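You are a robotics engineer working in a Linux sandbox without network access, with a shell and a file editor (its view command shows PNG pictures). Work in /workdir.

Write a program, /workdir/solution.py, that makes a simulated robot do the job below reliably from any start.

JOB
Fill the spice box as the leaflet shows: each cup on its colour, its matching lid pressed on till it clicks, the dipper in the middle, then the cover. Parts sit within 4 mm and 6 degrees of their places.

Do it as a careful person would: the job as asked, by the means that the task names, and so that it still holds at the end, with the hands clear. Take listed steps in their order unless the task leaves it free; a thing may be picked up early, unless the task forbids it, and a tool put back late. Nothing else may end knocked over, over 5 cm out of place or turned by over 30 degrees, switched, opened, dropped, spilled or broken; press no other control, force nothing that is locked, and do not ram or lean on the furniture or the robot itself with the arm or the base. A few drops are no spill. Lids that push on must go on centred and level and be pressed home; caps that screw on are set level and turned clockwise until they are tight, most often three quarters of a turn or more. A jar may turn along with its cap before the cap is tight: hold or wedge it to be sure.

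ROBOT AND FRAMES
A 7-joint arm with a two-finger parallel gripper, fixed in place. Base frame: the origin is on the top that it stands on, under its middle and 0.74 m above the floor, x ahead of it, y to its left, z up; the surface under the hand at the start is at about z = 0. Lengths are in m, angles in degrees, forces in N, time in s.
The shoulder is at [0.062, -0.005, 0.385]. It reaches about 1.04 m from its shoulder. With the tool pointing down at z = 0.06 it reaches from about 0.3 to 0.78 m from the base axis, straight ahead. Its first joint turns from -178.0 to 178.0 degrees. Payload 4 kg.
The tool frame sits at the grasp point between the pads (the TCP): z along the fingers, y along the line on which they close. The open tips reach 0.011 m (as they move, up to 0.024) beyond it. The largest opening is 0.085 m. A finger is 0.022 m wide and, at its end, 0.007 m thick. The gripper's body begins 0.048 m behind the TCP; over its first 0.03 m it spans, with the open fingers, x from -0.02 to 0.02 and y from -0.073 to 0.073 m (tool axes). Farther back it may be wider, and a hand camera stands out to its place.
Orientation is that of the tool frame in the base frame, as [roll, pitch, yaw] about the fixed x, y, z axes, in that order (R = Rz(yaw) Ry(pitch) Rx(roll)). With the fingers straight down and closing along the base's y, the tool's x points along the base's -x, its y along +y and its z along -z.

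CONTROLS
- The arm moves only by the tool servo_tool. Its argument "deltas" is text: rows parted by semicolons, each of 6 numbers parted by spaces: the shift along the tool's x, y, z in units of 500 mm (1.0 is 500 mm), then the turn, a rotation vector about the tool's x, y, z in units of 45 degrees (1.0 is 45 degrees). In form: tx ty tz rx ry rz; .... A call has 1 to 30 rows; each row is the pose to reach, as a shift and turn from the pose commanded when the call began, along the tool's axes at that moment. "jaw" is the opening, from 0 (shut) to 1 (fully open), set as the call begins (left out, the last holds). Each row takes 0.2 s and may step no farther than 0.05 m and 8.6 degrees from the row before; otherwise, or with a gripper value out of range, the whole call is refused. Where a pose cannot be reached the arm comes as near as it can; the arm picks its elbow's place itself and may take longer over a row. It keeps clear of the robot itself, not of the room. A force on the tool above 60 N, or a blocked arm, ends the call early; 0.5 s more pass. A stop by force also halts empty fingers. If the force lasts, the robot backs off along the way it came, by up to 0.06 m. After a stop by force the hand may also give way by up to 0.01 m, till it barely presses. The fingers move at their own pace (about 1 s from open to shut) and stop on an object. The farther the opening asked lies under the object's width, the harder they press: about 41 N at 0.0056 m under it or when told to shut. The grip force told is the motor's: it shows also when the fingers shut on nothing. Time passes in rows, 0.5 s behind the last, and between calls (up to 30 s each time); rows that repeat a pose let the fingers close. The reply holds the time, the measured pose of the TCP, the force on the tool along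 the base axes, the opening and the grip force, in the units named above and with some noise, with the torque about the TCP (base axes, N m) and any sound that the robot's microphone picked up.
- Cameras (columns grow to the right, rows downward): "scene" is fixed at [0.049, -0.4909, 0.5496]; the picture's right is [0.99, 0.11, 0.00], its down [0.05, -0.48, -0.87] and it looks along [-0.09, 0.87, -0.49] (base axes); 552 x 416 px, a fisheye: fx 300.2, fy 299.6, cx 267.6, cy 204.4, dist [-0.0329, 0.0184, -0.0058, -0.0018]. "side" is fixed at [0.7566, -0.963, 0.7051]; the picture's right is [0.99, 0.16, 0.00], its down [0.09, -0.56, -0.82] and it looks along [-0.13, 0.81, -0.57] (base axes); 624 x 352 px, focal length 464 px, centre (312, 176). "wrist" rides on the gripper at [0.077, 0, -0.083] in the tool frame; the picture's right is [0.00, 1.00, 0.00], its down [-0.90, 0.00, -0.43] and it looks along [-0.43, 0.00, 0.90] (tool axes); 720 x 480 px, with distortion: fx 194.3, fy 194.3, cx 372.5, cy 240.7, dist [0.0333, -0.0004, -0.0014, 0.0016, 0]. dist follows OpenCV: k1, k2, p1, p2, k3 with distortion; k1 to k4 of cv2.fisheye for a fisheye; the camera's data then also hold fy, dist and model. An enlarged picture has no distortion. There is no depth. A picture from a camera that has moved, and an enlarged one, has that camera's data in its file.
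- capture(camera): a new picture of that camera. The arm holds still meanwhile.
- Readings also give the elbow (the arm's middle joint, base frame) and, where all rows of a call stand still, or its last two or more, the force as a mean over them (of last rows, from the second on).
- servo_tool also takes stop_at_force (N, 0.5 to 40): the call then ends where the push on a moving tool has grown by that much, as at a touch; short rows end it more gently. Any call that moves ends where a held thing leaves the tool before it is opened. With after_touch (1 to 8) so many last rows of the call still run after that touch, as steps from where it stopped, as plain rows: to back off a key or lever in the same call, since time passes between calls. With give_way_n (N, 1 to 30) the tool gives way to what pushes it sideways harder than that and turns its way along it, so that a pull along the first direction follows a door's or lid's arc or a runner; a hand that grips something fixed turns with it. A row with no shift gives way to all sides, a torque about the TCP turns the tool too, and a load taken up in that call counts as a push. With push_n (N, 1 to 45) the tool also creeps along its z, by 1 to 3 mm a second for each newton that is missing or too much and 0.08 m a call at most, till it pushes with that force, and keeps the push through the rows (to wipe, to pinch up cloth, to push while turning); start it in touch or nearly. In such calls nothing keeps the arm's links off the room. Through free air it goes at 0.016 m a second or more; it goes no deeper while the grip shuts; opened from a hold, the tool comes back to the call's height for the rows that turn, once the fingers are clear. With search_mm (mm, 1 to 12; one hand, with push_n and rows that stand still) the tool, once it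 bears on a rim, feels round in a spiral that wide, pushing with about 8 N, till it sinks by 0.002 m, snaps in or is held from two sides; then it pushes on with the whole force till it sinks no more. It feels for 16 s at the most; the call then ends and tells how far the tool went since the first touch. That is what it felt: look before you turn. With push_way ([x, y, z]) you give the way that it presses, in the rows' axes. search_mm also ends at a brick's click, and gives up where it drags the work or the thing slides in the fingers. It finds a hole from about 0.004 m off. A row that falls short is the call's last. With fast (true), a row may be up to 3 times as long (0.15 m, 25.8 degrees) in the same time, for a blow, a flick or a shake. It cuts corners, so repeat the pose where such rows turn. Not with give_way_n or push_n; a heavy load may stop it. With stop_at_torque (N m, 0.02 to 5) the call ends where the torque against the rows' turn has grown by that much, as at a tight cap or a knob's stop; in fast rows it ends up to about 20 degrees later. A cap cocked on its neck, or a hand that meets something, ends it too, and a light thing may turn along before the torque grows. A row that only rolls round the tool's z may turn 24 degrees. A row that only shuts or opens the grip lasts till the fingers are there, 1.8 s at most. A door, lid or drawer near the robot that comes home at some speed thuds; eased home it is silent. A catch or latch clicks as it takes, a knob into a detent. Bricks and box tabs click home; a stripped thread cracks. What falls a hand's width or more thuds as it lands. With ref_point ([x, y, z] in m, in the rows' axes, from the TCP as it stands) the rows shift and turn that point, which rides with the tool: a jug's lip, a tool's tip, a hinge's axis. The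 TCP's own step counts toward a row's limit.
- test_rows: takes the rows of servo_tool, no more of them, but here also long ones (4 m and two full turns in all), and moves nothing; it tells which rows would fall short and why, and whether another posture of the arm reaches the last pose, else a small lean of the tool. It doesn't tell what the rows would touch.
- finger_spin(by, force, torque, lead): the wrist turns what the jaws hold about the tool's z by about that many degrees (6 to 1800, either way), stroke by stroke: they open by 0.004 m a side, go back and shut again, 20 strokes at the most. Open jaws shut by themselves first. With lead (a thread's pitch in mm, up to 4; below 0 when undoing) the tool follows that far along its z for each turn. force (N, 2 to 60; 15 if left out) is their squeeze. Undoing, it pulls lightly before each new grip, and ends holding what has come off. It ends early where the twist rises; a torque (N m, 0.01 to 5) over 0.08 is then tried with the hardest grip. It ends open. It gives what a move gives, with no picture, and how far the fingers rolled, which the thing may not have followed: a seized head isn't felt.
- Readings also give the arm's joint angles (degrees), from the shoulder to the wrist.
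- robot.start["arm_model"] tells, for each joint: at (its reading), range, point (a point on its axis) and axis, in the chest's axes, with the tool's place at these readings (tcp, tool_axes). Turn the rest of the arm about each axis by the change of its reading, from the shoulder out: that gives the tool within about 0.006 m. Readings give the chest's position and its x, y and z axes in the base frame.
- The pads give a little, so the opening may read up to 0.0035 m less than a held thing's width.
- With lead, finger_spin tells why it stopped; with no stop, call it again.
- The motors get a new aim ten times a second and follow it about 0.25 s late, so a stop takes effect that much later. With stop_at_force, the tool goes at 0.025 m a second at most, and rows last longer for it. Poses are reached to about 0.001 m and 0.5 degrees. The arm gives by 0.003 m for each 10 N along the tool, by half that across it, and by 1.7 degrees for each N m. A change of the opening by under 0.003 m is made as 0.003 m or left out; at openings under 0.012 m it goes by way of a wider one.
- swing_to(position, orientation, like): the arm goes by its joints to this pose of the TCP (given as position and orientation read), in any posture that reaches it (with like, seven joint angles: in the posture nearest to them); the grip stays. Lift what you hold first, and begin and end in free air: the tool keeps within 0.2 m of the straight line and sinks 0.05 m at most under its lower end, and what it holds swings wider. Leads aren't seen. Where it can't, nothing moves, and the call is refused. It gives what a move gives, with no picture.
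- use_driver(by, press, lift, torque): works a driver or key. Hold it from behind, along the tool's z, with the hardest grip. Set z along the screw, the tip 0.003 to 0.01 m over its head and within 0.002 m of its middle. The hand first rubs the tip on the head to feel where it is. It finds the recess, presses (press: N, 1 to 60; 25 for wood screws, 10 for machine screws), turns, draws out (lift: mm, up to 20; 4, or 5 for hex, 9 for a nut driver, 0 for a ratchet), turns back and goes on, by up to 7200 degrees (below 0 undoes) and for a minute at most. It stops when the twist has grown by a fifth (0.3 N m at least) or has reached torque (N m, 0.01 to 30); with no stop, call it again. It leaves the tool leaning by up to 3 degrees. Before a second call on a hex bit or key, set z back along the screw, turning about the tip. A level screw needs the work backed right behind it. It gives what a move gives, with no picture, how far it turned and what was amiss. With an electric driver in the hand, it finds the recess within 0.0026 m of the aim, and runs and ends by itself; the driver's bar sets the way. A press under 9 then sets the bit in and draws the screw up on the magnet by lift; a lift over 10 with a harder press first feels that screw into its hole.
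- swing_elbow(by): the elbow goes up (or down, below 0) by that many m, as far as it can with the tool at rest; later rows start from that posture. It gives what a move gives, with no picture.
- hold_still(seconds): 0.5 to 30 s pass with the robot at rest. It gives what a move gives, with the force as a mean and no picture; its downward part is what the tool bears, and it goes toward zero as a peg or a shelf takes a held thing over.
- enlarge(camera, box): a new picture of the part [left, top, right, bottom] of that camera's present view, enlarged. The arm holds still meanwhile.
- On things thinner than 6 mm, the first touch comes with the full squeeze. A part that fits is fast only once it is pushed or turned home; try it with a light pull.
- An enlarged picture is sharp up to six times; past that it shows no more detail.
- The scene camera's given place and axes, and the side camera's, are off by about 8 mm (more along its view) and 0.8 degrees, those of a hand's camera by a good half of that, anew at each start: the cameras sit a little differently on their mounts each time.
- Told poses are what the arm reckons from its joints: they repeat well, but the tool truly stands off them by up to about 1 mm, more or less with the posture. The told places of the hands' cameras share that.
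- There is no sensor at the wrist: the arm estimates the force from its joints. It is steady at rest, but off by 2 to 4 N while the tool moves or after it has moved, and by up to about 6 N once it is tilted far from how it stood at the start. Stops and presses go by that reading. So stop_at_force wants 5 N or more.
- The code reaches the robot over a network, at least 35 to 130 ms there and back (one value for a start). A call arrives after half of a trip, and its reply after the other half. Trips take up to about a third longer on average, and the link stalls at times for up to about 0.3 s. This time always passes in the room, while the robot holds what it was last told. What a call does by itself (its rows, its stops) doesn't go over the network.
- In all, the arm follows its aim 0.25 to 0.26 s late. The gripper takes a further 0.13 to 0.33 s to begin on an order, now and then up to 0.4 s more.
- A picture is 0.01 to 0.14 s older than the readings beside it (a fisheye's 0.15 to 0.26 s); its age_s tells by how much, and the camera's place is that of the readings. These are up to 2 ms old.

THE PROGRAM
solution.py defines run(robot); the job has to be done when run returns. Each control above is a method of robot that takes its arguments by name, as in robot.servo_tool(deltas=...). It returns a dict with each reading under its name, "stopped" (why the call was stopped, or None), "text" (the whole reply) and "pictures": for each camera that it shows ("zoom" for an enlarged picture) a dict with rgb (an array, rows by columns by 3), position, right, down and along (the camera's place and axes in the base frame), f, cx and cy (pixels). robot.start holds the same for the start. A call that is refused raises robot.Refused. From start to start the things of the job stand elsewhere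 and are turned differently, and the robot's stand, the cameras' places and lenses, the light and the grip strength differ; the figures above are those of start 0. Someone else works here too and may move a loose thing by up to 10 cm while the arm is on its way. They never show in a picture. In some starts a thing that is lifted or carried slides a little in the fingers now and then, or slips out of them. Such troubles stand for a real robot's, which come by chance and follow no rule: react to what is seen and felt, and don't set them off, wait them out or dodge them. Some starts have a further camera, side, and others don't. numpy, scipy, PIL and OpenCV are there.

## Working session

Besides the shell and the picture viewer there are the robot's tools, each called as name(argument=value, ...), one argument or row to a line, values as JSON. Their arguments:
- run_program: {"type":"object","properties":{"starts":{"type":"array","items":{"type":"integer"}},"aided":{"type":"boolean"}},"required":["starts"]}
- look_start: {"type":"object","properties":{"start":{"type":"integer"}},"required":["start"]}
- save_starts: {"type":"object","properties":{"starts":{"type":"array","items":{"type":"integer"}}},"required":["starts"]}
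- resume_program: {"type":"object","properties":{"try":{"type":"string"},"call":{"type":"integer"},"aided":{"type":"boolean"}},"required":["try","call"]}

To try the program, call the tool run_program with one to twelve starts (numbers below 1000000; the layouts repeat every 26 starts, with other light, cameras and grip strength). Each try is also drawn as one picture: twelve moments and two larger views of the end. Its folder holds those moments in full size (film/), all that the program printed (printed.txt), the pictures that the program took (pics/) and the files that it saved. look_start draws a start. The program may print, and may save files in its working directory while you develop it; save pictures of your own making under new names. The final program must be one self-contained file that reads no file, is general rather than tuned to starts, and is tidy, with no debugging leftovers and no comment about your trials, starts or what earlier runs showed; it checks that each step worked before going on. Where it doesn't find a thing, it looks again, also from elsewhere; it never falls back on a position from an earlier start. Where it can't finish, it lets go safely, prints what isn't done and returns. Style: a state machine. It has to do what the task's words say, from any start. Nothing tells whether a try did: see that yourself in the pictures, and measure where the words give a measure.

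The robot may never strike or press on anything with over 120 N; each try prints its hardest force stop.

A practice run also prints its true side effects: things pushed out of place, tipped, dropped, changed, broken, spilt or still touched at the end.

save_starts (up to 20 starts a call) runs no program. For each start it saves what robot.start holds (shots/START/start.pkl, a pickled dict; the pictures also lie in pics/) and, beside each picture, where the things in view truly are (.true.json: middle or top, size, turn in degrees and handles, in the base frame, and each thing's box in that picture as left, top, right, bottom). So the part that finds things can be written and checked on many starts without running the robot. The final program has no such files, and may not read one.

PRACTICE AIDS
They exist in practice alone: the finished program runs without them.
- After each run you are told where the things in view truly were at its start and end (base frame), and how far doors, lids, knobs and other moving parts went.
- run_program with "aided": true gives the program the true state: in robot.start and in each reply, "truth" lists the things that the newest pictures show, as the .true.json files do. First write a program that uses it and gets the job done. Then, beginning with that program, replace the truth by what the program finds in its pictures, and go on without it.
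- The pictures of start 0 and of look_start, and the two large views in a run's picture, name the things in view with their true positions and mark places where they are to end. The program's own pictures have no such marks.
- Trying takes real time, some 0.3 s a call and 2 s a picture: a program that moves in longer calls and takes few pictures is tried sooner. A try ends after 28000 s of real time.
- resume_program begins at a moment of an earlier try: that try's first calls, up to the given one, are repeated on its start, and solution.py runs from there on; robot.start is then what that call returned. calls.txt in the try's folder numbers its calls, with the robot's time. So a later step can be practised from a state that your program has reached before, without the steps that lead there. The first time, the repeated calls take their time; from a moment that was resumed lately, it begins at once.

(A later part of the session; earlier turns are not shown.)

```bash
cd /workdir && cat src/c_eye.py src/d_shape.py
```

```text
# ---------------------------------------------------------------------------------------------
# The hand camera
# ---------------------------------------------------------------------------------------------

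def camera_pose(picture):
    axes = np.column_stack([picture['right'], picture['down'], picture['along']])
    return frame(picture['position'], Rotation.from_matrix(axes).as_matrix())


def sample(image, pixels):
    """The image's values at these pixels (an array of any shape, by 2); 0 outside it."""
    flat = np.ascontiguousarray(pixels, np.float32).reshape(-1, 2)
    padded = np.vstack([flat, np.zeros((1024 - len(flat) % 1024, 2), np.float32)]).reshape(-1, 1024, 2)
    values = cv2.remap(image, padded, None, cv2.INTER_LINEAR, borderMode=cv2.BORDER_CONSTANT)
    return values.reshape((-1,) + image.shape[2:])[:len(flat)].reshape(pixels.shape[:-1] + image.shape[2:])


class Shot:
    """An enlarged picture, which has no distortion, and where it was taken from."""

    def __init__(self, eye, picture, tool, opening, covers=()):
        self.eye, self.picture, self.tool, self.opening, self.covers = eye, picture, tool, opening, list(covers)
        self.rgb, self.told, self.f = picture['rgb'], camera_pose(picture), picture['f']
        self.centre = np.array([picture['cx'], picture['cy']])
        self._fields = {}

    def without(self, things):
        """The same picture, but for where these things cover it."""
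        bodies = [carry(thing.pose, body) for thing in things for body in thing.shape.bodies]
        return Shot(self.eye, self.picture, self.tool, self.opening, self.covers + bodies)

    @property
    def pose(self):
        return self.told @ self.eye.error

    def pixels(self, points, pose=None):
        pose = self.pose if pose is None else pose
        seen = (points - origin(pose)) @ pose[:3, :3]
        return seen[..., :2] / np.maximum(seen[..., 2:], 1e-3) * self.f + self.centre

    def rays(self, pixels):
        flat = (np.asarray(pixels, float) - self.centre) / self.f
        return unit(np.concatenate([flat, np.ones_like(flat[..., :1])], axis=-1) @ self.pose[:3, :3].T)

    def scale(self, point):
        """Pixels a metre at this point."""
        return self.f / max((point - origin(self.pose)) @ axis(self.pose), 0.02)

    def frames(self, points):
        pixels = self.pixels(points)
        return np.all((pixels >= 0) & (pixels < self.rgb.shape[1::-1]), axis=-1)

    def shows(self, points):
        return self.frames(points) & (sample(self.clear, self.pixels(points)) > 0.99)

    @cached_property
    def clear(self):
        """1 where the picture is not covered by the hand or by other things."""
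        mask = np.ones(self.rgb.shape[:2], np.uint8)
        blocks = hand_blocks(self.opening) + [(0.022, grid([-0.2, 0.2], [-0.04, -0.08]))]
        hand = [carry(self.tool, np.array([(x, y, z) for y, z in outline for x in (-half, half)]))
                for half, outline in blocks]
        for body in hand + self.covers:
            if np.all((body - origin(self.pose)) @ axis(self.pose) > 0.005):
                cv2.fillConvexPoly(mask, cv2.convexHull(self.pixels(body).astype(np.int32)), 0)
        margin = int(self.f * (0.008 if self.eye.calibrated else 0.045))
        mask = cv2.erode(mask, np.ones((2 * margin + 1,) * 2, np.uint8))
        mask[:3], mask[-3:], mask[:, :3], mask[:, -3:] = 0, 0, 0, 0
        return mask.astype(np.float32)

    @cached_property
    def smooth(self):
        """The picture with its grain smoothed and its shadows brightened."""
        return cv2.GaussianBlur(np.sqrt(255.0 * (self.rgb.astype(np.float32) + 8.0)), (0, 0), 1.0)

    @cached_property
    def edges(self):
        """For each pixel, an edge's direction as a doubled angle (cos, sin), faded where it is faint."""
        dx, dy = (cv2.Sobel(self.smooth, cv2.CV_32F, *order, scale=1 / 8) for order in ((1, 0), (0, 1)))
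        xx, yy, xy = (dx * dx).sum(-1), (dy * dy).sum(-1), (dx * dy).sum(-1)
        return np.dstack([xx - yy, 2 * xy]) * (self.clear / (xx + yy + self.faint ** 2))[..., None]

    @cached_property
    def faint(self):
        """The slope of colour, a pixel, from which on an edge counts."""
        slope = norm(np.diff(self.smooth[::4], axis=1))
        return float(1.2 + 2.0 * np.median(slope))

    @cached_property
    def brightness(self):
        return np.percentile(self.rgb[::4, ::4].max(-1), 70)

    def tints(self, points):
        """The colours at these points: red and blue against green, and brightness, all as logarithms."""
        red, green, blue = np.moveaxis(np.log(sample(self.rgb, self.pixels(points)) + 10.0), -1, 0)
        bright = np.maximum(np.maximum(red, green), blue) - np.log(self.brightness + 10.0)
        return np.stack([red - green, blue - green, bright], axis=-1)

    def edge_field(self, blur):
        """The edges spread over about that many pixels."""
        level = int(round(np.log2(max(blur, 0.7)) * 2))
        if level not in self._fields:
            blur = 2 ** (level / 2)
            self._fields[level] = cv2.GaussianBlur(self.edges, (0, 0), blur) * float(np.hypot(1, blur / 1.6))
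        return self._fields[level]


class Eye:
    """The hand camera; error is how it truly sits, from its told place."""

    def __init__(self, arm):
        self.arm, self.lens = arm, arm.robot.start['pictures']['wrist']
        self.told_mount = inverse(arm.pose) @ camera_pose(self.lens)
        self.error, self.calibrated = frame(), False

    @property
    def mount(self):
        return self.told_mount @ self.error

    def enlarge(self, box):
        self.arm.reply = self.arm.robot.enlarge(camera='wrist', box=[int(edge) for edge in box])
        return Shot(self, self.arm.reply['pictures']['zoom'], self.arm.pose, self.arm.opening)

    def look(self, point, radius):
        """A picture that holds the ball of this radius round the point."""
        seen = carry(inverse(self.arm.pose @ self.mount), point + radius * np.vstack([np.eye(3), -np.eye(3)]))
        flat = seen[:, :2] / np.maximum(seen[:, 2:], 0.02)
        flat *= 1 + self.lens['dist'][0] * np.minimum(norm(flat, keepdims=True), 2.0) ** 2
        pixels = flat * self.lens['f'] + [self.lens['cx'], self.lens['cy']]
        size = np.array(self.lens['rgb'].shape[1::-1])
        half = np.minimum(max(0.55 * np.ptp(pixels, axis=0).max(), size[0] / 12) * np.array([1.0, 0.85]), size / 2)
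        middle = np.clip((pixels.min(0) + pixels.max(0)) / 2, half, size - half)
        return self.enlarge([*(middle - half), *(middle + half)])


# ---------------------------------------------------------------------------------------------
# The things' shapes, and fitting them to pictures
# ---------------------------------------------------------------------------------------------

BOARD_TOP, BOARD_HALF = 0.012, np.array([0.43, 0.14])
LEAFLET_FACE, LEAFLET_HALF = shifted(turn([60.0, 0.0, 0.0]), [0.0, -0.019, 0.134]), np.array([0.21, 0.15])
BOX_FLOOR, SEAT_CIRCLE = 0.012, 0.062
SEAT_BEARINGS = np.array([18.0, 90.0, 162.0, 234.0, 306.0])
LID_ON_CUP = 0.035                # the height of a clicked lid's foot above the cup's
HANDLE_OFFSET = 0.013             # the dipper's handle stands this far along its x
COLOUR_NAMES = ('yellow', 'red', 'white', 'green', 'black')     # in the order of the seats
CREASE, PAINT, OUTLINE, INSIDE = range(4)


def circle(radius, height, rule, count, faces=1.0, at=(0.0, 0.0)):
    """Edge points as rows: place, direction, the normals of the two faces that meet there, rule.

    The rule tells when the edge shows: a crease when either face does, paint when the wall does,
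    an outline when only one face does, and an edge inside a cup when one can look in.
    """
    out = heading(np.arange(count) * 360.0 / count)
    return np.column_stack([radius * out + [*at, height], np.cross(UP, out), out,
                            np.tile(faces * UP, (count, 1)), np.full(count, rule)])


def line(start, end, first, second, rule, count):
    places = np.linspace(start, end, count)
    rest = [*unit(np.subtract(end, start)), *first, *second, rule]
    return np.column_stack([places, np.tile(rest, (count, 1))])


def panel(pose, half_x, half_y):
    """The four edges of a rectangle round the origin of the pose."""
    corners = carry(pose, np.array([(1, 1, 0), (-1, 1, 0), (-1, -1, 0), (1, -1, 0)]) * [half_x, half_y, 0.0])
    return np.vstack([line(a, b, axis(pose), UP, PAINT, 45) for a, b in zip(corners, np.roll(corners, 1, 0))])


def ramp(value):
    return np.clip(value / 0.1, 0.0, 1.0)


@dataclass(eq=False)
class Shape:
    edges: np.ndarray
    walls: np.ndarray             # (radius, height) of points on the outline of its round walls
    solids: list                  # cylinders that fill it: (radius, foot, top, shift along x)
    hub: float                    # the height of its plainest circle
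    radius: float                 # of a ball round the hub that holds it
    round: bool = True            # whether a turn about its axis leaves it the same
    paint: np.ndarray = None      # points that bear its colour, with their normals

    @cached_property
    def bodies(self):
        """For each of its solids, points on the rims."""
        return [np.array([r * heading(a) + [x, 0.0, z] for z in (foot, top)
                          for a in np.arange(0, 360, 10 if r > 0.05 else 20)]) for r, foot, top, x in self.solids]

    @cached_property
    def skin(self):
        return np.vstack(self.bodies)

    def middle(self, pose):
        return origin(pose) + self.hub * axis(pose)

    def outline(self, poses, eye, thin=1):
        """The edge points, their directions and how well they show from the eye, in own frames."""
        eye = np.einsum('nji,nj->ni', poses[:, :3, :3], eye - origin(poses)).astype(np.float32)
        edges, walls = self.edges[::thin].astype(np.float32), self.walls[::thin].astype(np.float32)
        places, first, second, rule = edges[:, :3], edges[:, 6:9], edges[:, 9:12], edges[:, 12]
        away = norm(eye, keepdims=True)
        a = (eye @ first.T - np.sum(places * first, 1)) / away
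        b = (eye @ second.T - np.sum(places * second, 1)) / away
        shows = np.select([rule == CREASE, rule == PAINT, rule == OUTLINE],
                          [ramp(np.maximum(a, b)), ramp(a - 0.05), ramp(0.12 - a * np.sign(b))],
                          ramp(0.05 - a) * ramp(b - 0.45))
        aside = norm(eye[:, :2], keepdims=True)
        grazing = np.arccos(np.minimum(walls[:, 0] / np.maximum(aside, 1e-6), 1.0))
        angle = np.arctan2(eye[:, 1:2], eye[:, :1]) + grazing * walls[:, 2]
        sides = np.stack([walls[:, 0] * np.cos(angle), walls[:, 0] * np.sin(angle), walls[:, 1] + 0 * angle], -1)
        return (np.concatenate([np.broadcast_to(places, (len(eye),) + places.shape), sides], 1),
                np.vstack([edges[:, 3:6], np.tile(UP.astype(np.float32), (len(walls), 1))]),
                np.hstack([shows, ramp((aside - walls[:, 0]) / away - 0.25)]))

    def project(self, poses, shot, thin=1):
        """Its edge points in the picture: pixels, unit normals and weights."""
        camera = shot.pose
        places, directions, shows = self.outline(poses, origin(camera), thin)
        into = (inverse(camera) @ poses).astype(np.float32)
        seen, along = carry(into, places), directions @ np.swapaxes(into[:, :3, :3], 1, 2)
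        flat = seen[..., :2] / np.maximum(seen[..., 2:], 1e-3)
        along = along[..., :2] - flat * along[..., 2:]
        pixels = flat * shot.f + shot.centre.astype(np.float32)
        length = norm(along)
        normals = along[..., ::-1] * np.float32([1, -1]) / np.maximum(length, 1e-6)[..., None]
        return pixels, normals, shows * np.minimum(length, 1.0)


def wall(foot, top, count):
    """A round wall between two (radius, height)."""
    return np.array([(*place, side) for side in (-1, 1) for place in np.linspace(foot, top, count)])


def handle_edges():
    edges = []
    for x in (-1, 1):
        depth = HANDLE_OFFSET + 0.0009 * x
        edges.append(line((depth, -0.003, 0.0597), (depth, 0.003, 0.0597), (x, 0, 0), UP, OUTLINE, 5))
        edges += [line((depth, 0.0038 * y, 0.022), (depth, 0.0038 * y, 0.057), (x, 0, 0), (0, y, 0), OUTLINE, 13)
                  for y in (-1, 1)]
    return edges


def disc(radius, height):
    """Points on a painted top, with their normals."""
    return np.array([[*(part * radius * heading(a) + height * UP), *UP] for part in (0.5, 1.0)
                     for a in range(0, 360, 30)])


CUP = Shape(np.vstack([circle(0.0246, 0.0417, CREASE, 72), circle(0.0243, 0.0317, INSIDE, 30),
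                       circle(0.0252, 0.0277, PAINT, 48), circle(0.0252, 0.0148, PAINT, 48),
                       circle(0.025, 0.0008, CREASE, 30, -1)]),
            wall((0.025, 0.005), (0.025, 0.038), 9), [(0.025, 0.0, 0.042, 0.0)], hub=0.04, radius=0.045,
            paint=np.vstack([disc(0.013, 0.0317), circle(0.025, 0.021, PAINT, 24)[:, [0, 1, 2, 6, 7, 8]]]))
LID = Shape(np.vstack([circle(0.0264, 0.0084, CREASE, 90), circle(0.0277, 0.0, CREASE, 30, -1),
                       circle(0.0078, 0.0236, OUTLINE, 36), circle(0.008, 0.0163, OUTLINE, 24, -1)]),
            wall((0.008, 0.018), (0.008, 0.022), 3), [(0.028, 0.0, 0.0095, 0.0), (0.008, 0.0095, 0.026, 0.0)],
            hub=0.009, radius=0.034, paint=disc(0.004, 0.026))
DIPPER = Shape(np.vstack([circle(0.014, 0.018, CREASE, 42), circle(0.0128, 0.018, CREASE, 21),
                          circle(0.0115, 0.002, INSIDE, 12), circle(0.0125, 0.0003, CREASE, 30, -1), *handle_edges()]),
               wall((0.0127, 0.002), (0.0138, 0.016), 6),
               [(0.014, 0.0, 0.018, 0.0), (0.004, 0.018, 0.06, HANDLE_OFFSET)], hub=0.009, radius=0.054, round=False)
COVER = Shape(np.vstack([circle(0.1069, 0.0688, OUTLINE, 120), circle(0.107, 0.0, PAINT, 60),
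                         circle(0.0125, 0.0985, CREASE, 36), circle(0.013, 0.085, PAINT, 18)]),
              wall((0.107, 0.01), (0.107, 0.06), 6), [(0.108, 0.0, 0.072, 0.0), (0.013, 0.072, 0.099, 0.0)],
              hub=0.07, radius=0.125)
BOX = Shape(np.vstack([circle(radius, 0.024, CREASE, 33, at=SEAT_CIRCLE * heading(b)[:2])
                       for b in SEAT_BEARINGS for radius in (0.0272, 0.0288)]
                      + [circle(0.0259, 0.0124, INSIDE, 24, at=SEAT_CIRCLE * heading(b)[:2]) for b in SEAT_BEARINGS]
                      + [circle(radius, 0.0208, CREASE, 21) for radius in (0.0162, 0.0181)]
                      + [circle(radius, 0.0223, CREASE, 39) for radius in (0.0978, 0.1002)]
                      + [circle(0.107, 0.0, PAINT, 60), circle(0.1068, 0.0115, OUTLINE, 90)]),
            np.zeros((0, 3)), [(0.107, 0.0, 0.024, 0.0)], hub=0.024, radius=0.11, round=False)
BOARD = Shape(panel(frame([0.0, 0.0, BOARD_TOP]), *BOARD_HALF), np.zeros((0, 3)), [], hub=BOARD_TOP, radius=0.45,
              round=False)
LEAFLET = Shape(panel(LEAFLET_FACE, *LEAFLET_HALF), np.zeros((0, 3)), [], hub=0.13, radius=0.26, round=False)


def match(shape, poses, shots, blur):
    """For each pose, how well the shape's edges lie on those of the pictures, give or take blur."""
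    total, weight = np.zeros(len(poses)), np.zeros(len(poses))
    for shot in shots:
        edge_field = shot.edge_field(blur * shot.scale(shape.middle(poses).mean(0)))
        for part in np.array_split(np.arange(len(poses)), len(poses) // 1500 + 1):
            pixels, normals, shows = shape.project(poses[part], shot, thin=3 if blur > 0.001 else 2)
            found, (x, y) = sample(edge_field, pixels), np.moveaxis(normals, -1, 0)
            total[part] += np.sum(shows * (found[..., 0] * (x * x - y * y) + found[..., 1] * 2 * x * y), 1)
            weight[part] += np.sum(shows * (0.3 + 0.7 * sample(shot.clear, pixels)), 1)
    return total / (weight + 5.0)


def nudged(shape, pose, steps):
    """The pose(s) shifted and turned about the shape's hub, by steps of six numbers in base axes."""
    axes = (turn(steps[..., 3:]) @ pose)[..., :3, :3]
    return frame(shape.middle(pose) + steps[..., :3] - shape.hub * axes[..., 2], axes)


def search(shape, seeds, shots, freedom, blur, keep=12):
    """Breed the best of the seeds toward a better match. Each row of freedom is one way to vary."""
    chance, poses = np.random.default_rng(0), seeds
    for fine in (1.0, 1.0, 0.7, 0.5, 0.35):
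        best = poses[np.argsort(-match(shape, poses, shots, blur * fine))[:keep]]
        steps = chance.normal(size=(len(best), 25, len(freedom))) @ freedom * 0.7 * fine
        poses = np.concatenate([best, nudged(shape, best[:, None], steps).reshape(-1, 4, 4)])
    return poses[np.argmax(match(shape, poses, shots, blur * 0.3))]


def find_edges(shape, pose, shot, reach):
    """Seek the picture's edge across each of the shape's, within reach: offsets, and their weights."""
    pixels, normals, shows = (part[0] for part in shape.project(pose[None], shot))
    reach = max(reach * shot.scale(shape.middle(pose)), 1.5)
    across = np.linspace(-reach, reach, 21)
    probes = pixels[:, None] + across[:, None] * normals[:, None]
    aside = normals[:, None, ::-1] * [1, -1]
    slope, wrong = (norm(sample(shot.smooth, probes + way) - sample(shot.smooth, probes - way)) / 2
                    for way in (normals[:, None], aside))
    peak = (slope[:, 1:-1] >= slope[:, :-2]) & (slope[:, 1:-1] > slope[:, 2:])
    merit = peak * (np.sqrt(slope) * np.exp(-(across / reach) ** 2))[:, 1:-1]
    rows, best = np.arange(len(pixels)), merit.argmax(1) + 1
    before, here, after = (slope[rows, best + step] for step in (-1, 0, 1))
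    offset = across[best] + (across[1] - across[0]) * np.clip(
        (after - before) / np.maximum(4 * here - 2 * before - 2 * after, 1e-6), -0.5, 0.5)
    sure = peak.any(1) * here ** 2 / (here ** 2 + 6 * wrong[rows, best] ** 2 + (0.6 * shot.faint) ** 2)
    return pixels + offset[:, None] * normals, normals, shows * (sample(shot.clear, pixels) > 0.99), sure


def refine(shape, pose, shots, freedom, reaches=(0.002, 0.0012, 0.0008, 0.0008)):
    """Draw the pose onto the pictures' edges. Gives the pose and the share of its edges borne out."""
    for reach in reaches:
        trials = nudged(shape, pose, np.vstack([np.zeros(6), 0.1 * freedom]))
        misses, slopes, weights, borne, shown = [], [], [], 0.0, 0.0
        for shot in shots:
            found, normals, shows, sure = find_edges(shape, pose, shot, reach)
            scale = shot.scale(shape.middle(pose))
            miss = np.sum((shape.project(trials, shot)[0] - found) * normals, -1) / (0.4 + 0.0002 * scale)
            misses, slopes = misses + [miss[0]], slopes + [(miss[1:] - miss[0]).T / 0.1]
            weights.append(shows * sure)
            borne, shown = borne + np.sum(shows * sure * np.exp(-(miss[0] / 2.5) ** 2)), shown + shows.sum()
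        miss, slope, weight = np.hstack(misses), np.vstack(slopes), np.hstack(weights)
        step = np.zeros(len(freedom))
        for _ in range(6):
            trust = slope.T * weight / (1 + (miss + slope @ step) ** 2)
            step = -np.linalg.solve(trust @ slope + np.eye(len(step)), trust @ miss)
        pose = nudged(shape, pose, step @ freedom)
    return pose, borne / (shown + 15.0)


def freedoms(shift=(1, 1, 1), turns=(1, 1, 1)):
    """Ways for a pose to vary, along and about the base axes, in steps of 2 mm and 5 degrees."""
    ways = np.diag([*np.multiply(shift, 0.002), *np.multiply(turns, 5.0)])
    return ways[ways.any(1)]
```

```bash
cd /workdir && cat src/e_room.py src/g_plan.py
```

```text
# ---------------------------------------------------------------------------------------------
# The room, and moving in it
# ---------------------------------------------------------------------------------------------

ROBOT_PLATE = (np.array([0.018, 0.04, 0.0]), np.array([0.11, 0.18, 0.1]))   # its middle and half sizes
WALL_BEHIND_BOARD = 0.35          # from the board's middle line
UPRIGHT = 8.0                     # a thing that seems to lean less stands flat
FAR = 0.05                        # gaps are not measured beyond this


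@dataclass(eq=False)
class Thing:
    name: str
    shape: Shape
    colour: int = None
    pose: np.ndarray = None       # None while it isn't known where it is
    lost_at: np.ndarray = None    # the point about which it went missing
    placed: bool = False
    clicked: bool = False
    tries: int = 0

    @property
    def middle(self):
        return self.shape.middle(self.pose)

    @property
    def top(self):
        return carry(self.pose, self.shape.skin)[:, 2].max()

    def lose(self):
        self.lost_at, self.pose = self.middle, None


def beyond(*gaps):
    """The signed distance from a body, given the signed distances from its sides."""
    gaps = np.stack(gaps, axis=-1)
    return norm(np.maximum(gaps, 0.0)) + np.minimum(gaps.max(-1), 0.0)


def block_gap(points, middle, half):
    return beyond(*np.moveaxis(np.abs(points - middle) - half, -1, 0))


def cylinder_gap(points, radius, foot, top, shift):
    return beyond(np.hypot(points[..., 0] - shift, points[..., 1]) - radius,
                  np.abs(points[..., 2] - (foot + top) / 2) - (top - foot) / 2)


class Room:
    """What is known to stand where. The board's and the leaflet's y point away from the robot."""

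    def __init__(self):
        self.board, self.leaflet = Thing('board', BOARD), Thing('leaflet', LEAFLET)
        self.box, self.cover = Thing('box', BOX), Thing('cover', COVER)
        self.cups = [Thing(f'{name} cup', CUP, colour) for colour, name in enumerate(COLOUR_NAMES)]
        self.lids = [Thing(f'{name} lid', LID, colour) for colour, name in enumerate(COLOUR_NAMES)]
        self.dipper = Thing('dipper', DIPPER)
        self.parts = self.cups + self.lids + [self.dipper, self.cover]

    def known(self, but=None):
        return [thing for thing in [self.box] + self.parts if thing.pose is not None and thing is not but]

    def place_of(self, thing):
        """Where the leaflet wants the thing."""
        if thing.shape is LID:
            return raised(self.cups[thing.colour].pose, LID_ON_CUP)
        aside = SEAT_CIRCLE * heading(SEAT_BEARINGS[thing.colour]) if thing.shape is CUP else 0.0
        return self.box.pose @ frame(aside + BOX_FLOOR * UP)

    def in_place(self, thing):
        miss = inverse(self.place_of(thing)) @ thing.pose
        if thing.shape is LID:
            return thing.clicked and norm(origin(miss)) < 0.006
        return norm(origin(miss)) < 0.003 and (tilt(miss) if thing.shape.round else norm(turn_of(miss))) < 4.5

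    def on_board(self, x, y):
        return origin(self.board.pose @ frame([x, y, 0.02]))

    def is_over_box(self, thing):
        return norm((thing.middle - self.box.middle)[:2]) < BOX.radius + thing.shape.solids[0][0] - 0.005

    def stands_flat(self, thing):
        return tilt(thing.pose) < UPRIGHT and any(abs(thing.pose[2, 3] - level) < 0.004
                                                  for level in self.levels_at(thing.middle, thing.shape))

    def move_box(self, pose):
        """Note the box's new pose; what is in it has gone along."""
        change = pose @ inverse(self.box.pose)
        for thing in [self.box] + [part for part in self.parts if part.placed]:
            thing.pose = change @ thing.pose

    def levels_at(self, point, shape):
        """The heights that a thing of this shape may stand on about this point."""
        if norm((point - origin(self.box.pose))[:2]) < BOX.radius:
            return [BOARD_TOP + BOX_FLOOR + LID_ON_CUP * (shape is LID)]
        outside = np.max(np.abs(carry(inverse(self.board.pose), point[None])[0, :2]) - BOARD_HALF)
        return [level for level, likely in ((0.0, outside > 0.0), (BOARD_TOP, outside < 0.015)) if likely]

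    def carrying_height(self, thing):
        """How high the thing's foot has to be to pass over the parts."""
        tops = [other.top for other in self.known(but=thing) if other is not self.cover]
        return max(tops) + (0.04 if thing is self.cover else 0.018)

    def fixed_gap(self, points):
        """How far points are from the robot's own base, the leaflet and the wall."""
        gaps = [block_gap(points, *ROBOT_PLATE), cylinder_gap(points, 0.06, 0.0, 0.46, SHOULDER[0])]
        if self.board.pose is not None:
            gaps.append(WALL_BEHIND_BOARD - carry(inverse(self.board.pose), points)[:, 1])
        if self.leaflet.pose is not None:
            x, y, z = carry(inverse(self.leaflet.pose @ LEAFLET_FACE), points).T
            top = (LEAFLET_FACE @ [0.0, LEAFLET_HALF[1], 0.0, 1.0])[2]
            gaps.append(beyond(np.abs(x) - LEAFLET_HALF[0], z, points[:, 2] - top) - 0.006)
        return np.minimum.reduce(gaps)

    def gap(self, points, but=None):
        """How far points are from everything known, up to FAR."""
        flat = points.reshape(-1, 3)
        gap = np.minimum(np.minimum(self.fixed_gap(flat), flat[:, 2]), FAR)
        low = np.flatnonzero(flat[:, 2] < 0.12 + FAR)
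        if self.board.pose is not None:
            local = carry(inverse(self.board.pose), flat[low])
            gap[low] = np.minimum(gap[low], block_gap(local, 0.0, [*BOARD_HALF, BOARD_TOP]))
        for thing in self.known(but):
            near = low[norm(flat[low] - thing.middle) < thing.shape.radius + FAR]
            local = carry(inverse(thing.pose), flat[near])
            for solid in thing.shape.solids:
                gap[near] = np.minimum(gap[near], cylinder_gap(local, *solid))
        return gap.reshape(points.shape[:-1])

    def clearance(self, tools, points, but=None):
        """For each pose of the tool, the least gap of these points that ride with it."""
        return self.gap(carry(tools, points), but).min(-1)


def strain(tools):
    """A cost for poses that the arm holds with little to spare; endless where it can't."""
    slack, twist, lean = arm_slack(tools), np.abs(twist_of(tools)), angle_between(axis(tools), -UP)
    cost = (twist / 110.0) ** 2 + (lean / 22.0) ** 2 + 2 * np.exp(-slack / 0.012)
    return np.where((slack < 0) | (twist > MAX_TWIST) | (lean > MAX_LEAN), np.inf, cost)


def crowding(gap, least):
    """A cost for coming this close to something; endless under the least gap."""
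    return np.where(gap < least, np.inf, 3 * np.exp(-np.maximum(gap - least, 0.0) / 0.007))


def travel(start, tools):
    """A cost for the way from one pose to others."""
    return norm(origin(tools) - origin(start)) + np.abs(twist_of(tools) - twist_of(start)) / 250.0


def sweep(start, twist, goal, lift):
    """Poses that lead round the robot's base from start to goal, higher by lift on the way."""
    def coordinates(tool, twist):
        out = origin(tool) - SHOULDER
        twist += wrap(bearing(wrist_of(tool)) - bearing(out))
        return np.array([bearing(out), norm(out[:2]), tool[2, 3], twist, *yaw_and_lean(tool)[1]])

    a, b = coordinates(start, twist), coordinates(goal, twist_of(goal))
    change = b - a
    count = int(max((norm(origin(goal) - origin(start)) + 2 * lift) / 0.025, abs(change[0] + change[3]) / 7.0,
                    norm(change[4:]) / 7.0)) + 1
    part = np.arange(1, count + 1) / count
    way = a + np.outer(part, change)
    way[:, 2] += lift * np.minimum(1.0, 4 * np.minimum(part, 1 - part))
    places = heading(way[:, 0]) * way[:, 1:2] + np.outer(way[:, 2], UP) + SHOULDER * [1, 1, 0]
    path = shifted(spin(way[:, 0] + way[:, 3]) @ turn(way[:, 4:]) @ FINGERS_DOWN, places)
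    wrist = wrist_of(path)
    span = np.clip(norm(wrist), *WRIST_SPAN)
    reach = np.sqrt(np.maximum(span ** 2 - wrist[:, 2] ** 2, 0.2 ** 2)) - norm(wrist[:, :2])
    return shifted(path, heading(bearing(wrist)) * reach[:, None])


def route(room, start, twist, goal, points, but=None):
    """The lowest sweep, or else the shortest detour, that keeps these points clear; failing that the clearest."""
    def paths():
        for lift in (0.0, 0.03, 0.06, 0.1, 0.15):
            yield sweep(start, twist, goal, lift)
        direct = np.concatenate([[start], sweep(start, twist, goal, 0.0)])
        stations = direct[np.linspace(0, len(direct) - 1, 5).astype(int), None]
        stations = shifted(stations, grid(around(0.15, 0.075), around(0.15, 0.075), [0.0, 0.08, 0.2])).reshape(-1, 4, 4)
        cost = travel(start, stations) + travel(goal, stations) + strain(stations) / 50
        cost += crowding(room.clearance(stations, points, but), 0.02)
        for station in stations[np.argsort(cost)[:min(120, np.isfinite(cost).sum())]]:
            yield np.concatenate([sweep(start, twist, station, 0.0), sweep(station, twist_of(station), goal, 0.0)])

    enough = min(0.02, *room.clearance(np.array([start, goal]), points, but)) - 0.002
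    clearest, widest = None, min(enough, 0.004)
    for path in paths():
        gap = room.clearance(path, points, but).min()
        if gap >= enough:
            return path
        if gap > widest:
            clearest, widest = path, gap
    if clearest is None:
        raise Trouble('there is no clear way')
    return clearest


def viewpoint(room, eye, start, point, distance, seen_from=(), along=None):
    """A pose from which the camera looks down on the point (or along this way), unlike those it was seen from."""
    twist, lean = grid(around(150, 15), np.arange(-20, 56, 6)).T
    tools = hand_pose(np.zeros(3), bearing(point - SHOULDER) + twist, lean)
    sight = tools[:, :3, :3] @ unit(axis(eye.mount) + UP)
    tools = shifted(tools, point - distance * sight - tools[:, :3, :3] @ origin(eye.mount))
    cost = strain(tools) + travel(start, tools)
    cost += (angle_between(sight, -UP) / 25.0 if along is None else angle_between(sight, along) / 7.0) ** 2
    for other in seen_from:
        cost += 4 * np.exp(-(angle_between(sight, point - origin(other @ eye.mount)) / 15.0) ** 2)
        cost += 3 * np.exp(-(norm(turn_of(inverse(other) @ tools)) / 60.0) ** 2)
    cost += crowding(room.clearance(tools, hand_points(FULL_OPENING)), 0.025)
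    line_of_sight = point - sight[:, None] * np.linspace(0.08, distance, 8)[:, None]
    cost += crowding(room.gap(line_of_sight).min(-1), -0.02)
    if np.isinf(cost.min()):
        raise Trouble('there is no place to look from')
    return tools[np.argmin(cost)]


# ---------------------------------------------------------------------------------------------
# Grasps
# ---------------------------------------------------------------------------------------------

STAND_OFF = 0.07                  # the hand comes to a thing, and leaves it, along this much of its z
WIDE, LOOSE = 0.018, 0.011        # the jaws open by this much more than a thing's width to take it, to leave it


@dataclass(eq=False)
class Grasp:
    tool: np.ndarray              # the tool's pose in the thing's frame
    width: float
    cost: float


def grasps(spot, width, yaws, leans, lowest=None, cost=0.0):
    """Grasps that have this spot between the pads, and no corner of a finger under the lowest height."""
    found = []
    for yaw, lean in grid(yaws, leans):
        sine, cosine = np.sin(np.radians(abs(lean))), np.cos(np.radians(lean))
        depth = 0.005 if lowest is None else (spot[2] - lowest - 0.011 * sine) / cosine
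        found.append(Grasp(hand_pose(spot, yaw, lean) @ frame((depth - fingertip(width)) * UP), width, cost))
    return found


ALL_ROUND = np.arange(0, 360, 15)
GRASPS = {
    CUP: grasps([0.0, 0.0, 0.03], 0.05, ALL_ROUND, around(54, 6), lowest=0.017),
    LID: grasps([0.0, 0.0, 0.021], 0.016, ALL_ROUND, around(42, 6), lowest=0.0122),
    COVER: grasps([0.0, 0.0, 0.092], 0.026, ALL_ROUND, around(36, 6), lowest=0.078),
    DIPPER: grasps([HANDLE_OFFSET, 0.0, 0.053], 0.002, (90, 270), around(36, 6), lowest=0.042)
    + grasps([HANDLE_OFFSET, 0.0, 0.053], 0.008, (0, 180), around(36, 6), lowest=0.042, cost=3.0)
    + grasps([0.0, 0.0, 0.016], 0.028, ALL_ROUND, around(120, 6), cost=1.0),
}


def backed(tools, by=STAND_OFF):
    return tools @ frame(-by * UP)


def handling_cost(room, thing, tools, opening, lifted):
    """What it costs to have the hand at these poses, to come and go along its z, and to lift from there."""
    cost = np.maximum.reduce([strain(tools), strain(backed(tools)), strain(raised(tools, lifted))])
    within = np.flatnonzero(np.isfinite(cost))
    near, points = tools[within], hand_points(opening)
    both = np.vstack([points, hand_points(opening - LOOSE)])
    fingers, body = both[both[:, 2] > -0.065], points[points[:, 2] <= -0.065]
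    tight = np.minimum(room.clearance(near, fingers, thing), room.clearance(near, body, thing) / 7)
    above = np.minimum(*(room.clearance(poses, points, thing) for poses in (raised(near, 0.008), backed(near, 0.04))))
    cost[within] += crowding(above, 0.003) + crowding(5 * tight, 0.006)
    return cost


def landing(room, thing, grasp, goals, start):
    """The easiest of the goals for the thing in this grasp, and its cost."""
    tools = goals @ grasp.tool
    lifted = max(room.carrying_height(thing) - goals[0, 2, 3], 0.02)
    cost = handling_cost(room, thing, tools, grasp.width + LOOSE, lifted) + travel(start, tools)
    return goals[np.argmin(cost)], cost.min()


def choose_grasp(room, thing, goals, start, shunned):
    """The best grasp that takes the thing from where it is to one of the goals; None if there is none."""
    level = spin(bearing(thing.pose[2, :3]) if tilt(thing.pose) > UPRIGHT else 0.0)     # puts the pads side by side
    options = [Grasp(level @ grasp.tool, grasp.width, grasp.cost) if grasp.width > 0.01 else grasp
               for grasp in GRASPS[thing.shape]]
    picks = thing.pose @ np.array([grasp.tool for grasp in options])
    widths, costs = np.array([(grasp.width, grasp.cost) for grasp in options]).T
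    lifted = room.carrying_height(thing) - thing.pose[2, 3]
    for width in np.unique(widths):
        costs[widths == width] += handling_cost(room, thing, picks[widths == width], width + WIDE, lifted)
    costs += travel(start, picks)
    for tool in shunned:
        costs += 4 * np.exp(-(norm(turn_of(inverse(tool) @ picks)) / 25.0) ** 2)
    best, least = None, np.inf
    for index in np.argsort(costs):
        if costs[index] >= least:
            break
        total = costs[index] + landing(room, thing, options[index], goals, picks[index])[1]
        if total < least:
            best, least = options[index], total
    return best


def free_spots(room, thing, reaches):
    """Places on the board with room all round, about this far from the shoulder."""
    half = BOARD_HALF - np.clip(thing.shape.solids[0][0] + 0.01, 0.05, 0.1)
    places = carry(room.board.pose, grid(around(half[0], 0.02), around(half[1], 0.01), [BOARD_TOP]))
    gap = np.min([norm((places - origin(other.pose))[:, :2]) - other.shape.solids[0][0]
                  for other in room.known(but=thing)], axis=0)
    gap = np.minimum(gap, room.fixed_gap(places + 0.1 * UP)) - thing.shape.solids[0][0]
    cost = np.abs(norm((places - SHOULDER)[:, :2]) - np.array(reaches)[:, None]) / 0.05 + 8 * np.exp(-gap / 0.05)
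    return places[np.argmin(cost, axis=1)]


def destinations(room, thing):
    """Goals for the thing: its place; else stopovers for a new grasp, upright or lying with its foot outward."""
    def stopovers(pose, reaches, turns):
        places = free_spots(room, thing, reaches)
        return shifted(spin(np.add.outer(bearing(places - SHOULDER), turns)) @ pose, places[:, None]).reshape(-1, 4, 4)

    yield room.place_of(thing) @ spin(ALL_ROUND if thing.shape.round else np.zeros(1))
    if thing.shape is DIPPER:       # standing so, its handle can be taken from either side
        yield stopovers(frame(), [0.45], np.append(around(30, 15), 180 + around(30, 15)))
    yield stopovers(frame(), [0.34, 0.42, 0.5], ALL_ROUND)
    if tilt(thing.pose) > 45:
        lying = spin(-bearing(-axis(thing.pose))) @ shifted(thing.pose, -thing.middle)
        yield stopovers(raised(lying, -carry(lying, thing.shape.skin)[:, 2].min()), [0.56], around(30, 15))


def plan_grasp(room, thing, start, shunned):
    """The grasp for the first of the thing's destinations that has one; None if none has."""
    found = (choose_grasp(room, thing, goals, start, shunned) for goals in destinations(room, thing))
    return next((grasp for grasp in found if grasp is not None), None)


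def plan_landing(room, thing, grasp, start, aside=False):
    """The goal for the thing in this grasp, and whether that is only a stopover."""
    for rank, goals in enumerate(destinations(room, thing)):
        goal, cost = landing(room, thing, grasp, goals, start)
        if np.isfinite(cost) and (rank or not aside):
            return goal, rank > 0
    raise Trouble('there is no way to set it down')
```

```bash
cd /workdir && cat src/f_find.py
```

```text
# ---------------------------------------------------------------------------------------------
# Finding things
# ---------------------------------------------------------------------------------------------

SURE = 0.42                       # the share of its edges from which on a thing counts as seen
FAINT = 0.6                       # the board's and the leaflet's long edges are borne out only this well
KNOB_SHOWS = 0.25                 # the share of a knob's edges that tells a lid from a cup
TINTS = np.array([(0.28, -0.9, 0.1), (0.8, -0.3, -0.1), (0.03, -0.1, 0.15), (-0.3, -0.75, -0.3), (0.1, -0.15, -0.7)])
TINT_RANGE = ([-0.4, -0.9, -0.7], [0.8, 0.0, 0.15])
SLIDES, SLIDES_AND_SPINS = freedoms((1, 1, 0), (0, 0, 0)), freedoms((1, 1, 0), (0, 0, 1))
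RIM = Shape(np.vstack([circle(0.107, 0.0, PAINT, 48), circle(0.107, 0.0115, OUTLINE, 72)]), np.zeros((0, 3)), [],
            hub=0.01, radius=0.11)
KNOB = Shape(LID.edges[LID.edges[:, 2] > 0.02], LID.walls, [], hub=0.024, radius=0.012)


def patch(middle, reach, step, height):
    """Points of a level square grid."""
    return grid(middle[0] + around(reach, step), middle[1] + around(reach, step), [height])


def peaks(places, scores, apart, count):
    """The best places, no two of them nearer than apart."""
    found = []
    while len(found) < count and scores.max(initial=0.0) > 0:
        found.append(places[scores.argmax()])
        scores = np.where(norm(places - found[-1]) < apart, 0.0, scores)
    return found


def likely_places(shape, places, shots, blur, count):
    """Where the upright shape looks most like what one of the pictures shows."""
    scores = np.zeros(len(places))
    for shot in shots:
        inside = np.flatnonzero(shot.frames(places + shape.hub * UP))
        if len(inside):
            scores[inside] = np.maximum(scores[inside], match(shape, frame(places[inside]), [shot], blur))
    return peaks(places, scores, 0.6 * shape.radius, count)


def fit(shape, seeds, shots, freedom, blur):
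    """The shape's best pose near the seeds, and the share of its edges that the pictures bear out."""
    shots = [shot for shot in shots if shot.frames(carry(seeds[0], shape.edges[:, :3])).mean() > 0.4]
    if not shots:
        return seeds[0], 0.0
    spread = np.where(np.abs(freedom[:, :3]).any(1, keepdims=True), blur / 0.002, min(1.0, 0.1 / shape.radius))
    return refine(shape, search(shape, seeds, shots, freedom * spread, blur), shots, freedom)


def seeds_round(shape, pose, reach, step, yaws=(0.0,)):
    """The pose, shifted about on the level and spun by each of the yaws."""
    return nudged(shape, pose, grid(around(reach, step), around(reach, step), [0], [0], [0], yaws))


def best_of(fits):
    return max(fits, key=lambda found: found[1], default=(None, 0.0))


def polish(shape, seeds, shots, freedom, keep=12):
    """Like fit, but from many starts: edges that run close together make for false fits near the true one."""
    likely = np.argsort(-match(shape, seeds, shots, 0.001))[:keep]
    best = best_of(refine(shape, pose, shots, freedom) for pose in seeds[likely])
    steps = 0.7 * np.vstack([freedom, -freedom]) * np.repeat([1.0, 0.04 / shape.radius], 3)
    while True:
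        beside = best_of(refine(shape, pose, shots, freedom, (0.001, 0.0008, 0.0008))
                         for pose in nudged(shape, best[0], steps))
        if beside[1] < best[1] + 0.004:
            return best
        best = beside


def find_box(places, shots):
    """The box, up to a fifth of a turn, from the one picture that shows it best."""
    return best_of(fit(BOX, seeds_round(BOX, frame(place), 0.008, 0.004, np.arange(0, 72, 6)), [shot],
                       SLIDES_AND_SPINS, 0.003)
                   for shot in shots for place in likely_places(RIM, places, [shot], 0.005, 6))


def find_cover(places, shots):
    return best_of(fit(COVER, seeds_round(COVER, frame(place), 0.012, 0.004), [shot], SLIDES, 0.003)
                   for shot in shots for place in likely_places(COVER, places, [shot], 0.005, 3))


def slid_to_ends(board, shots):
    """The board's pose, slid along its length to where the pictures show its colour, not the table's."""
    along, across = around(0.7, 0.005), np.append(around(0.12, 0.02), [-0.16, -0.17, -0.18])
    points = carry(board, grid(along, across, [BOARD_TOP])).reshape(len(along), -1, 3)
    on_board, amid = np.abs(across) < BOARD_HALF[1], np.abs(along)[:, None] < 0.25
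    wood = np.zeros(len(along))
    for shot in shots:
        shows, tints = shot.shows(points), shot.tints(points)[..., :2]
        samples = [tints[shows & amid & side] for side in (on_board, ~on_board)]
        if min(map(len, samples)) > 30:
            inside, outside = (np.median(some, 0) for some in samples)
            wood += np.sum(shows * on_board * np.sign(norm(tints - outside) - norm(tints - inside)), axis=1)
    slides = around(0.25, 0.005)
    return board @ frame([slides[np.argmax((np.abs(along - slides[:, None]) < BOARD_HALF[0]) @ wood)], 0.0, 0.0])


def find_board(box, cover, shots):
    """The board that the box and the cover stand on, with its y away from the robot."""
    shots = [shot.without([box, cover]) for shot in shots]
    along = origin(cover.pose) - origin(box.pose)
    yaw = bearing(along * np.sign(np.cross(along, origin(box.pose))[2]))
    seeds = shifted(spin(yaw + around(44, 2))[:, None], origin(box.pose) * [1, 1, 0])
    seeds = (seeds @ frame(grid(around(0.16, 0.04), around(0.136, 0.008), [0]))).reshape(-1, 4, 4)
    seeds = seeds[np.abs(carry(inverse(seeds), origin(cover.pose)[None])[:, 0, 1]) < BOARD_HALF[1]]
    rough = slid_to_ends(fit(BOARD, seeds, shots, SLIDES_AND_SPINS, 0.005)[0], shots)
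    pose, share = fit(BOARD, rough @ frame(grid(around(0.02, 0.004), [0], [0])), shots, SLIDES_AND_SPINS, 0.002)
    return pose, share / FAINT


def find_leaflet(board, shots):
    seeds = board @ nudged(LEAFLET, frame(), grid(around(0.2, 0.01), 0.3 + around(0.07, 0.007), [0], [0], [0],
                                                  around(14, 2)))
    seeds = seeds[np.argsort(norm(origin(seeds) - origin(seeds).mean(0)))]
    pose, share = fit(LEAFLET, seeds, shots, SLIDES_AND_SPINS, 0.005)
    return pose, share / FAINT


def calibrate(eye, box, shots):
    """Set the eye's error so that all pictures put the box in the same place, and give that place."""
    marks = np.array([SEAT_CIRCLE * heading(b) + BOX.hub * UP for b in SEAT_BEARINGS])
    freedom = freedoms(turns=(0.3, 0.3, 1))
    for reach in (0.021, 0.003):
        seeds = seeds_round(BOX, box, reach, 0.003, around(3, 3))
        fits = [(shot, *best_of(fit(BOX, raised(seeds, height), [shot], freedom, 0.0015)
                                for height in around(0.014, 0.007))) for shot in shots]
        sightings = [(shot, shot.pixels(carry(polish(BOX, pose[None], [shot], freedom)[0], marks)))
                     for shot, pose, share in fits if share > SURE]

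        def unpack(guess):
            error = shifted(turn(guess[3:6] * 0.5), guess[:3] * 0.005)
            return error, nudged(BOX, box, 10 * guess[6:] @ SLIDES_AND_SPINS)

        def misses(guess):
            error, pose = unpack(guess)
            return np.hstack([(shot.pixels(carry(pose, marks), shot.told @ error) - seen).ravel()
                              / (0.0005 * shot.scale(origin(box))) for shot, seen in sightings] + [guess])

        solved = least_squares(misses, np.zeros(9), loss='soft_l1')
        if len(sightings) < 3 or np.median(np.abs(solved.fun)) > 3.0:
            raise Trouble('the pictures of the box do not agree')
        eye.error, box = unpack(solved.x)
    eye.calibrated = True
    return box


def colour_misfits(paint, pose, shots):
    """How unlike each of the five colours these painted points look; None if they don't show."""
    points, normals = carry(pose, paint[:, :3]), paint[:, 3:] @ pose[:3, :3].T
    tints = np.vstack([shot.tints(points[shot.shows(points) & (angle_between(normals, origin(shot.pose) - points) < 45)])
                       for shot in shots])
    return norm(np.clip(np.median(tints, 0), *TINT_RANGE) - TINTS) if len(tints) >= 3 else None


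def has_its_colour(thing, pose, shot):
    misfits = None if thing.colour is None else colour_misfits(thing.shape.paint, pose, [shot])
    return misfits is None or misfits[thing.colour] < misfits.min() + 0.25


def turned_by_colours(room, box, shots):
    """The box's pose, turned by as many fifths of a turn as makes its colours fit."""
    def misfit(pose):
        total = 0.0
        for cup, lid, seat in zip(room.cups, room.lids, SEAT_BEARINGS):
            paint = LID.paint if lid.placed else CUP.paint if cup.placed else disc(0.017, 0.0)
            height = BOX_FLOOR + LID_ON_CUP * lid.placed
            misfits = colour_misfits(paint, pose @ frame(SEAT_CIRCLE * heading(seat) + height * UP), shots)
            total += 0.5 if misfits is None else misfits[cup.colour]
        return total

    return min(box @ spin(SEAT_BEARINGS - SEAT_BEARINGS[0]), key=misfit)


def find_filled_box(room, shot):
    """The box near where it was, known by its rim and by the cups and lids that it holds."""
    edges = [BOX.edges[norm(BOX.edges[:, :2]) > 0.095]]
    for cup, lid in zip(room.cups, room.lids):
        seat = SEAT_CIRCLE * heading(SEAT_BEARINGS[cup.colour])
        if cup.placed:
            edges.append(circle(0.0264, BOX_FLOOR + LID_ON_CUP + 0.0084, CREASE, 66, at=seat[:2]) if lid.placed
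                         else circle(0.0246, BOX_FLOOR + 0.0417, CREASE, 66, at=seat[:2]))
        else:
            edges.append(BOX.edges[norm((BOX.edges[:, :3] - seat)[:, :2]) < 0.03])
    filled = Shape(np.vstack(edges), BOX.walls, BOX.solids, BOX.hub, BOX.radius, round=False)
    places = likely_places(RIM, patch(origin(room.box.pose), 0.14, 0.005, BOARD_TOP), [shot], 0.004, 3)
    return best_of(fit(filled, seeds_round(filled, frame(place), 0.006, 0.003, np.arange(0, 360, 5)), [shot],
                       SLIDES_AND_SPINS, 0.002) for place in places)


def find_held(shape, grasp, shot):
    """The thing between the pads, where it may have slid and swung since it was gripped."""
    pads = frame((fingertip(grasp.width) - 0.005) * UP)
    slides = grid(around(0.01, 0.002), [0.0], around(0.014, 0.002), around(27, 3))
    seeds = shot.tool @ pads @ shifted(pitch(slides[:, 3]), slides[:, :3]) @ inverse(grasp.tool @ pads)
    freedom = freedoms((1, 0.4, 1), (0.3, 0.6, 0 if shape.round else 0.6))
    freedom = (freedom.reshape(-1, 3) @ shot.tool[:3, :3].T).reshape(-1, 6)
    slight = (norm(slides[:, :3]) < 0.003) & (np.abs(slides[:, 3]) < 4)
    (pose, share), slid = (polish(shape, some, [shot], freedom, 25) for some in (seeds[slight], seeds[~slight]))
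    if slid[1] > share + 0.02:
        pose, share = slid
    return twinned(pose, shot.tool @ inverse(grasp.tool)) if shape.round else pose, share


def settled(shape, pose, shot, levels):
    """The pose moved along the line of sight till the thing rests on a level, unless it is well above."""
    sight = unit(shape.middle(pose) - origin(shot.pose))
    drop = min(np.array(levels) - carry(pose, shape.skin)[:, 2].min(), key=abs)
    return shifted(pose, sight * drop / sight[2]) if drop > -0.015 else pose


def brass(points, shot):
    """From 0 to 1, how deep a yellow the picture shows at these points."""
    red, blue, _ = np.moveaxis(shot.tints(points), -1, 0)
    return np.clip((-0.45 - blue) / 0.4, 0.0, 1.0) * (np.abs(red - 0.27) < 0.25) * shot.shows(points)


def examine(shape, hub, shots, levels, hunches=()):
    """The shape with its hub about there: standing on one of the levels if it fits so, else leaning or lying.

    Gives its pose and the share of its edges that the pictures bear out.
    """
    def seeds(places, yaws, lean, rolls):
        ways = grid(yaws, [lean], rolls)
        attitudes = spin(ways[:, 0]) @ pitch(ways[:, 1]) @ spin(ways[:, 2]) @ frame(-shape.hub * UP)
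        return shifted(attitudes[:, None], places).reshape(-1, 4, 4)

    def judged(pose, share):
        if shape is DIPPER:
            handle = carry(pose, grid([HANDLE_OFFSET], [-0.001, 0.001], np.linspace(0.025, 0.058, 12)))
            share *= 0.7 + 0.3 * np.mean([brass(handle, shot) for shot in shots])
        return pose, share

    rolls = np.zeros(1) if shape.round else np.arange(0, 360, 10)
    sight, places = hub - origin(shots[-1].pose), patch(hub, 0.009, 0.0015, hub[2])
    standing = best_of(judged(*polish(shape, seeds(places + sight * (level + shape.hub - hub[2]) / sight[2], [0], 0, some),
                                      shots, SLIDES if shape.round else SLIDES_AND_SPINS, 8 if shape.round else 3))
                       for level in levels for some in np.array_split(rolls, min(len(rolls), 9)))
    ways = [([0], 0)] + [([yaw], 18) for yaw in range(0, 360, 60)]
    ways += [(yaw + around(15, 15), lean) for yaw in range(0, 360, 45) for lean in (88, 110) if shape is DIPPER]
    places = patch(hub, 0.009, 0.003 if shape.round else 0.0045, hub[2])
    rough = best_of(judged(*fit(shape, seeds(places, *way, rolls[::2]), shots, freedoms(), 0.0015)) for way in ways)[0]
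    pose, share = best_of(judged(*polish(shape, seed[None], shots, freedoms())) for seed in [rough, *hunches])
    if standing[1] > share - (0.05 if tilt(pose) > UPRIGHT else 0.15):
        return standing
    return (pose if len(shots) > 1 else settled(shape, pose, shots[0], levels)), share


def knob_share(pose, shots):
    """How well the pictures bear out the knob of a lid in this pose."""
    return refine(KNOB, pose, shots, SLIDES * 0.1, reaches=(0.001,))[1]


def recognise(thing, shots, levels):
    """The thing's pose from close by; None unless the last picture shows it about where it was."""
    shape = thing.shape
    pose = examine(shape, thing.middle, shots, levels, [thing.pose])[0]
    share = refine(shape, pose, shots[-1:], 0.5 * SLIDES)[1]
    if share < SURE or not has_its_colour(thing, pose, shots[-1]):
        return None
    return twinned(pose, thing.pose) if shape.round else pose


def plainest_view(point, shots):
    """The picture that shows all round the point, and is the nearest to looking from a little aside."""
    return min(shots, key=lambda shot: abs(angle_between(origin(shot.pose) - point, UP) - 20)
               + 200 * np.mean(~shot.shows(point + disc(0.045, 0.0)[:, :3])))


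@dataclass(eq=False)
class Sighting:
    shape: Shape
    pose: np.ndarray
    doubts: np.ndarray            # for each colour; under 0 it may be so
    knob: float

    def is_near(self, point):
        return norm((self.shape.middle(self.pose) - point)[:2]) < 0.03


def spot(room, shape, places, shots):
    """All that looks like this shape round the places on the table, but for the known things."""
    places = places[room.gap(places + 0.03 * UP) > 0.006] + BOARD_TOP / 2 * UP
    if shape is DIPPER:
        spots = places[:, None] + disc(0.009, shape.hub)[:, :3]
        scores = np.max([brass(spots, shot.without(room.known())).mean(1) for shot in shots], axis=0)
        hubs = peaks(places + shape.hub * UP, scores - 0.3, 0.025, 4)
    else:
        hubs = [place + shape.hub * UP for place in likely_places(shape, places, shots, 0.003, 18)]
    for hub in hubs:
        shot = plainest_view(hub, shots)
        pose, share = examine(shape, hub, [shot], room.levels_at(hub, shape))
        misfits = np.zeros(1) if shape is DIPPER else colour_misfits(shape.paint, pose, [shot])
        if share > SURE - 0.05 and misfits is not None:
            sighting = Sighting(shape, pose, misfits - share, knob_share(pose, [shot]) if shape is LID else 0.0)
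            if not any(sighting.is_near(other.middle) for other in room.known()):
                yield sighting


def identify(things, sightings):
    """Share the sightings out among the things. From afar a cup and a lid look alike but for the knob."""
    def doubt(thing, sighting, group):
        knob = max(other.knob for other in group) - KNOB_SHOWS
        credit = {LID: knob, CUP: -knob, DIPPER: 0.0}[thing.shape]
        if sighting.shape is not thing.shape or credit < -0.07:
            return 0.0
        return min(sighting.doubts[thing.colour or 0] - 2 * min(credit, 0.1), 0.0)

    groups = []                   # each holds the sightings at one spot
    while sightings:
        best = min(sightings, key=lambda one: one.doubts.min() - one.knob)
        groups.append([one for one in sightings if one.is_near(best.shape.middle(best.pose))])
        sightings = [one for one in sightings if one not in groups[-1]]
    costs = [[min(doubt(thing, one, group) for one in group) for thing in things] for group in groups]
    for row, column in zip(*linear_sum_assignment(np.reshape(costs, (len(groups), len(things))))):
        if costs[row][column] < 0:
            things[column].pose = min(groups[row], key=lambda one: doubt(things[column], one, groups[row])).pose


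def take_stock(room, things, places, shots):
    """Seek these cups, lids and the dipper round the places, and note where they are, or that they aren't."""
    for thing in things:
        thing.pose = None
    for shapes in ((LID, CUP), (DIPPER,)):
        wanted = [thing for thing in things if thing.shape in shapes]
        if wanted:
            identify(wanted, [sighting for shape in shapes for sighting in spot(room, shape, places, shots)])
```

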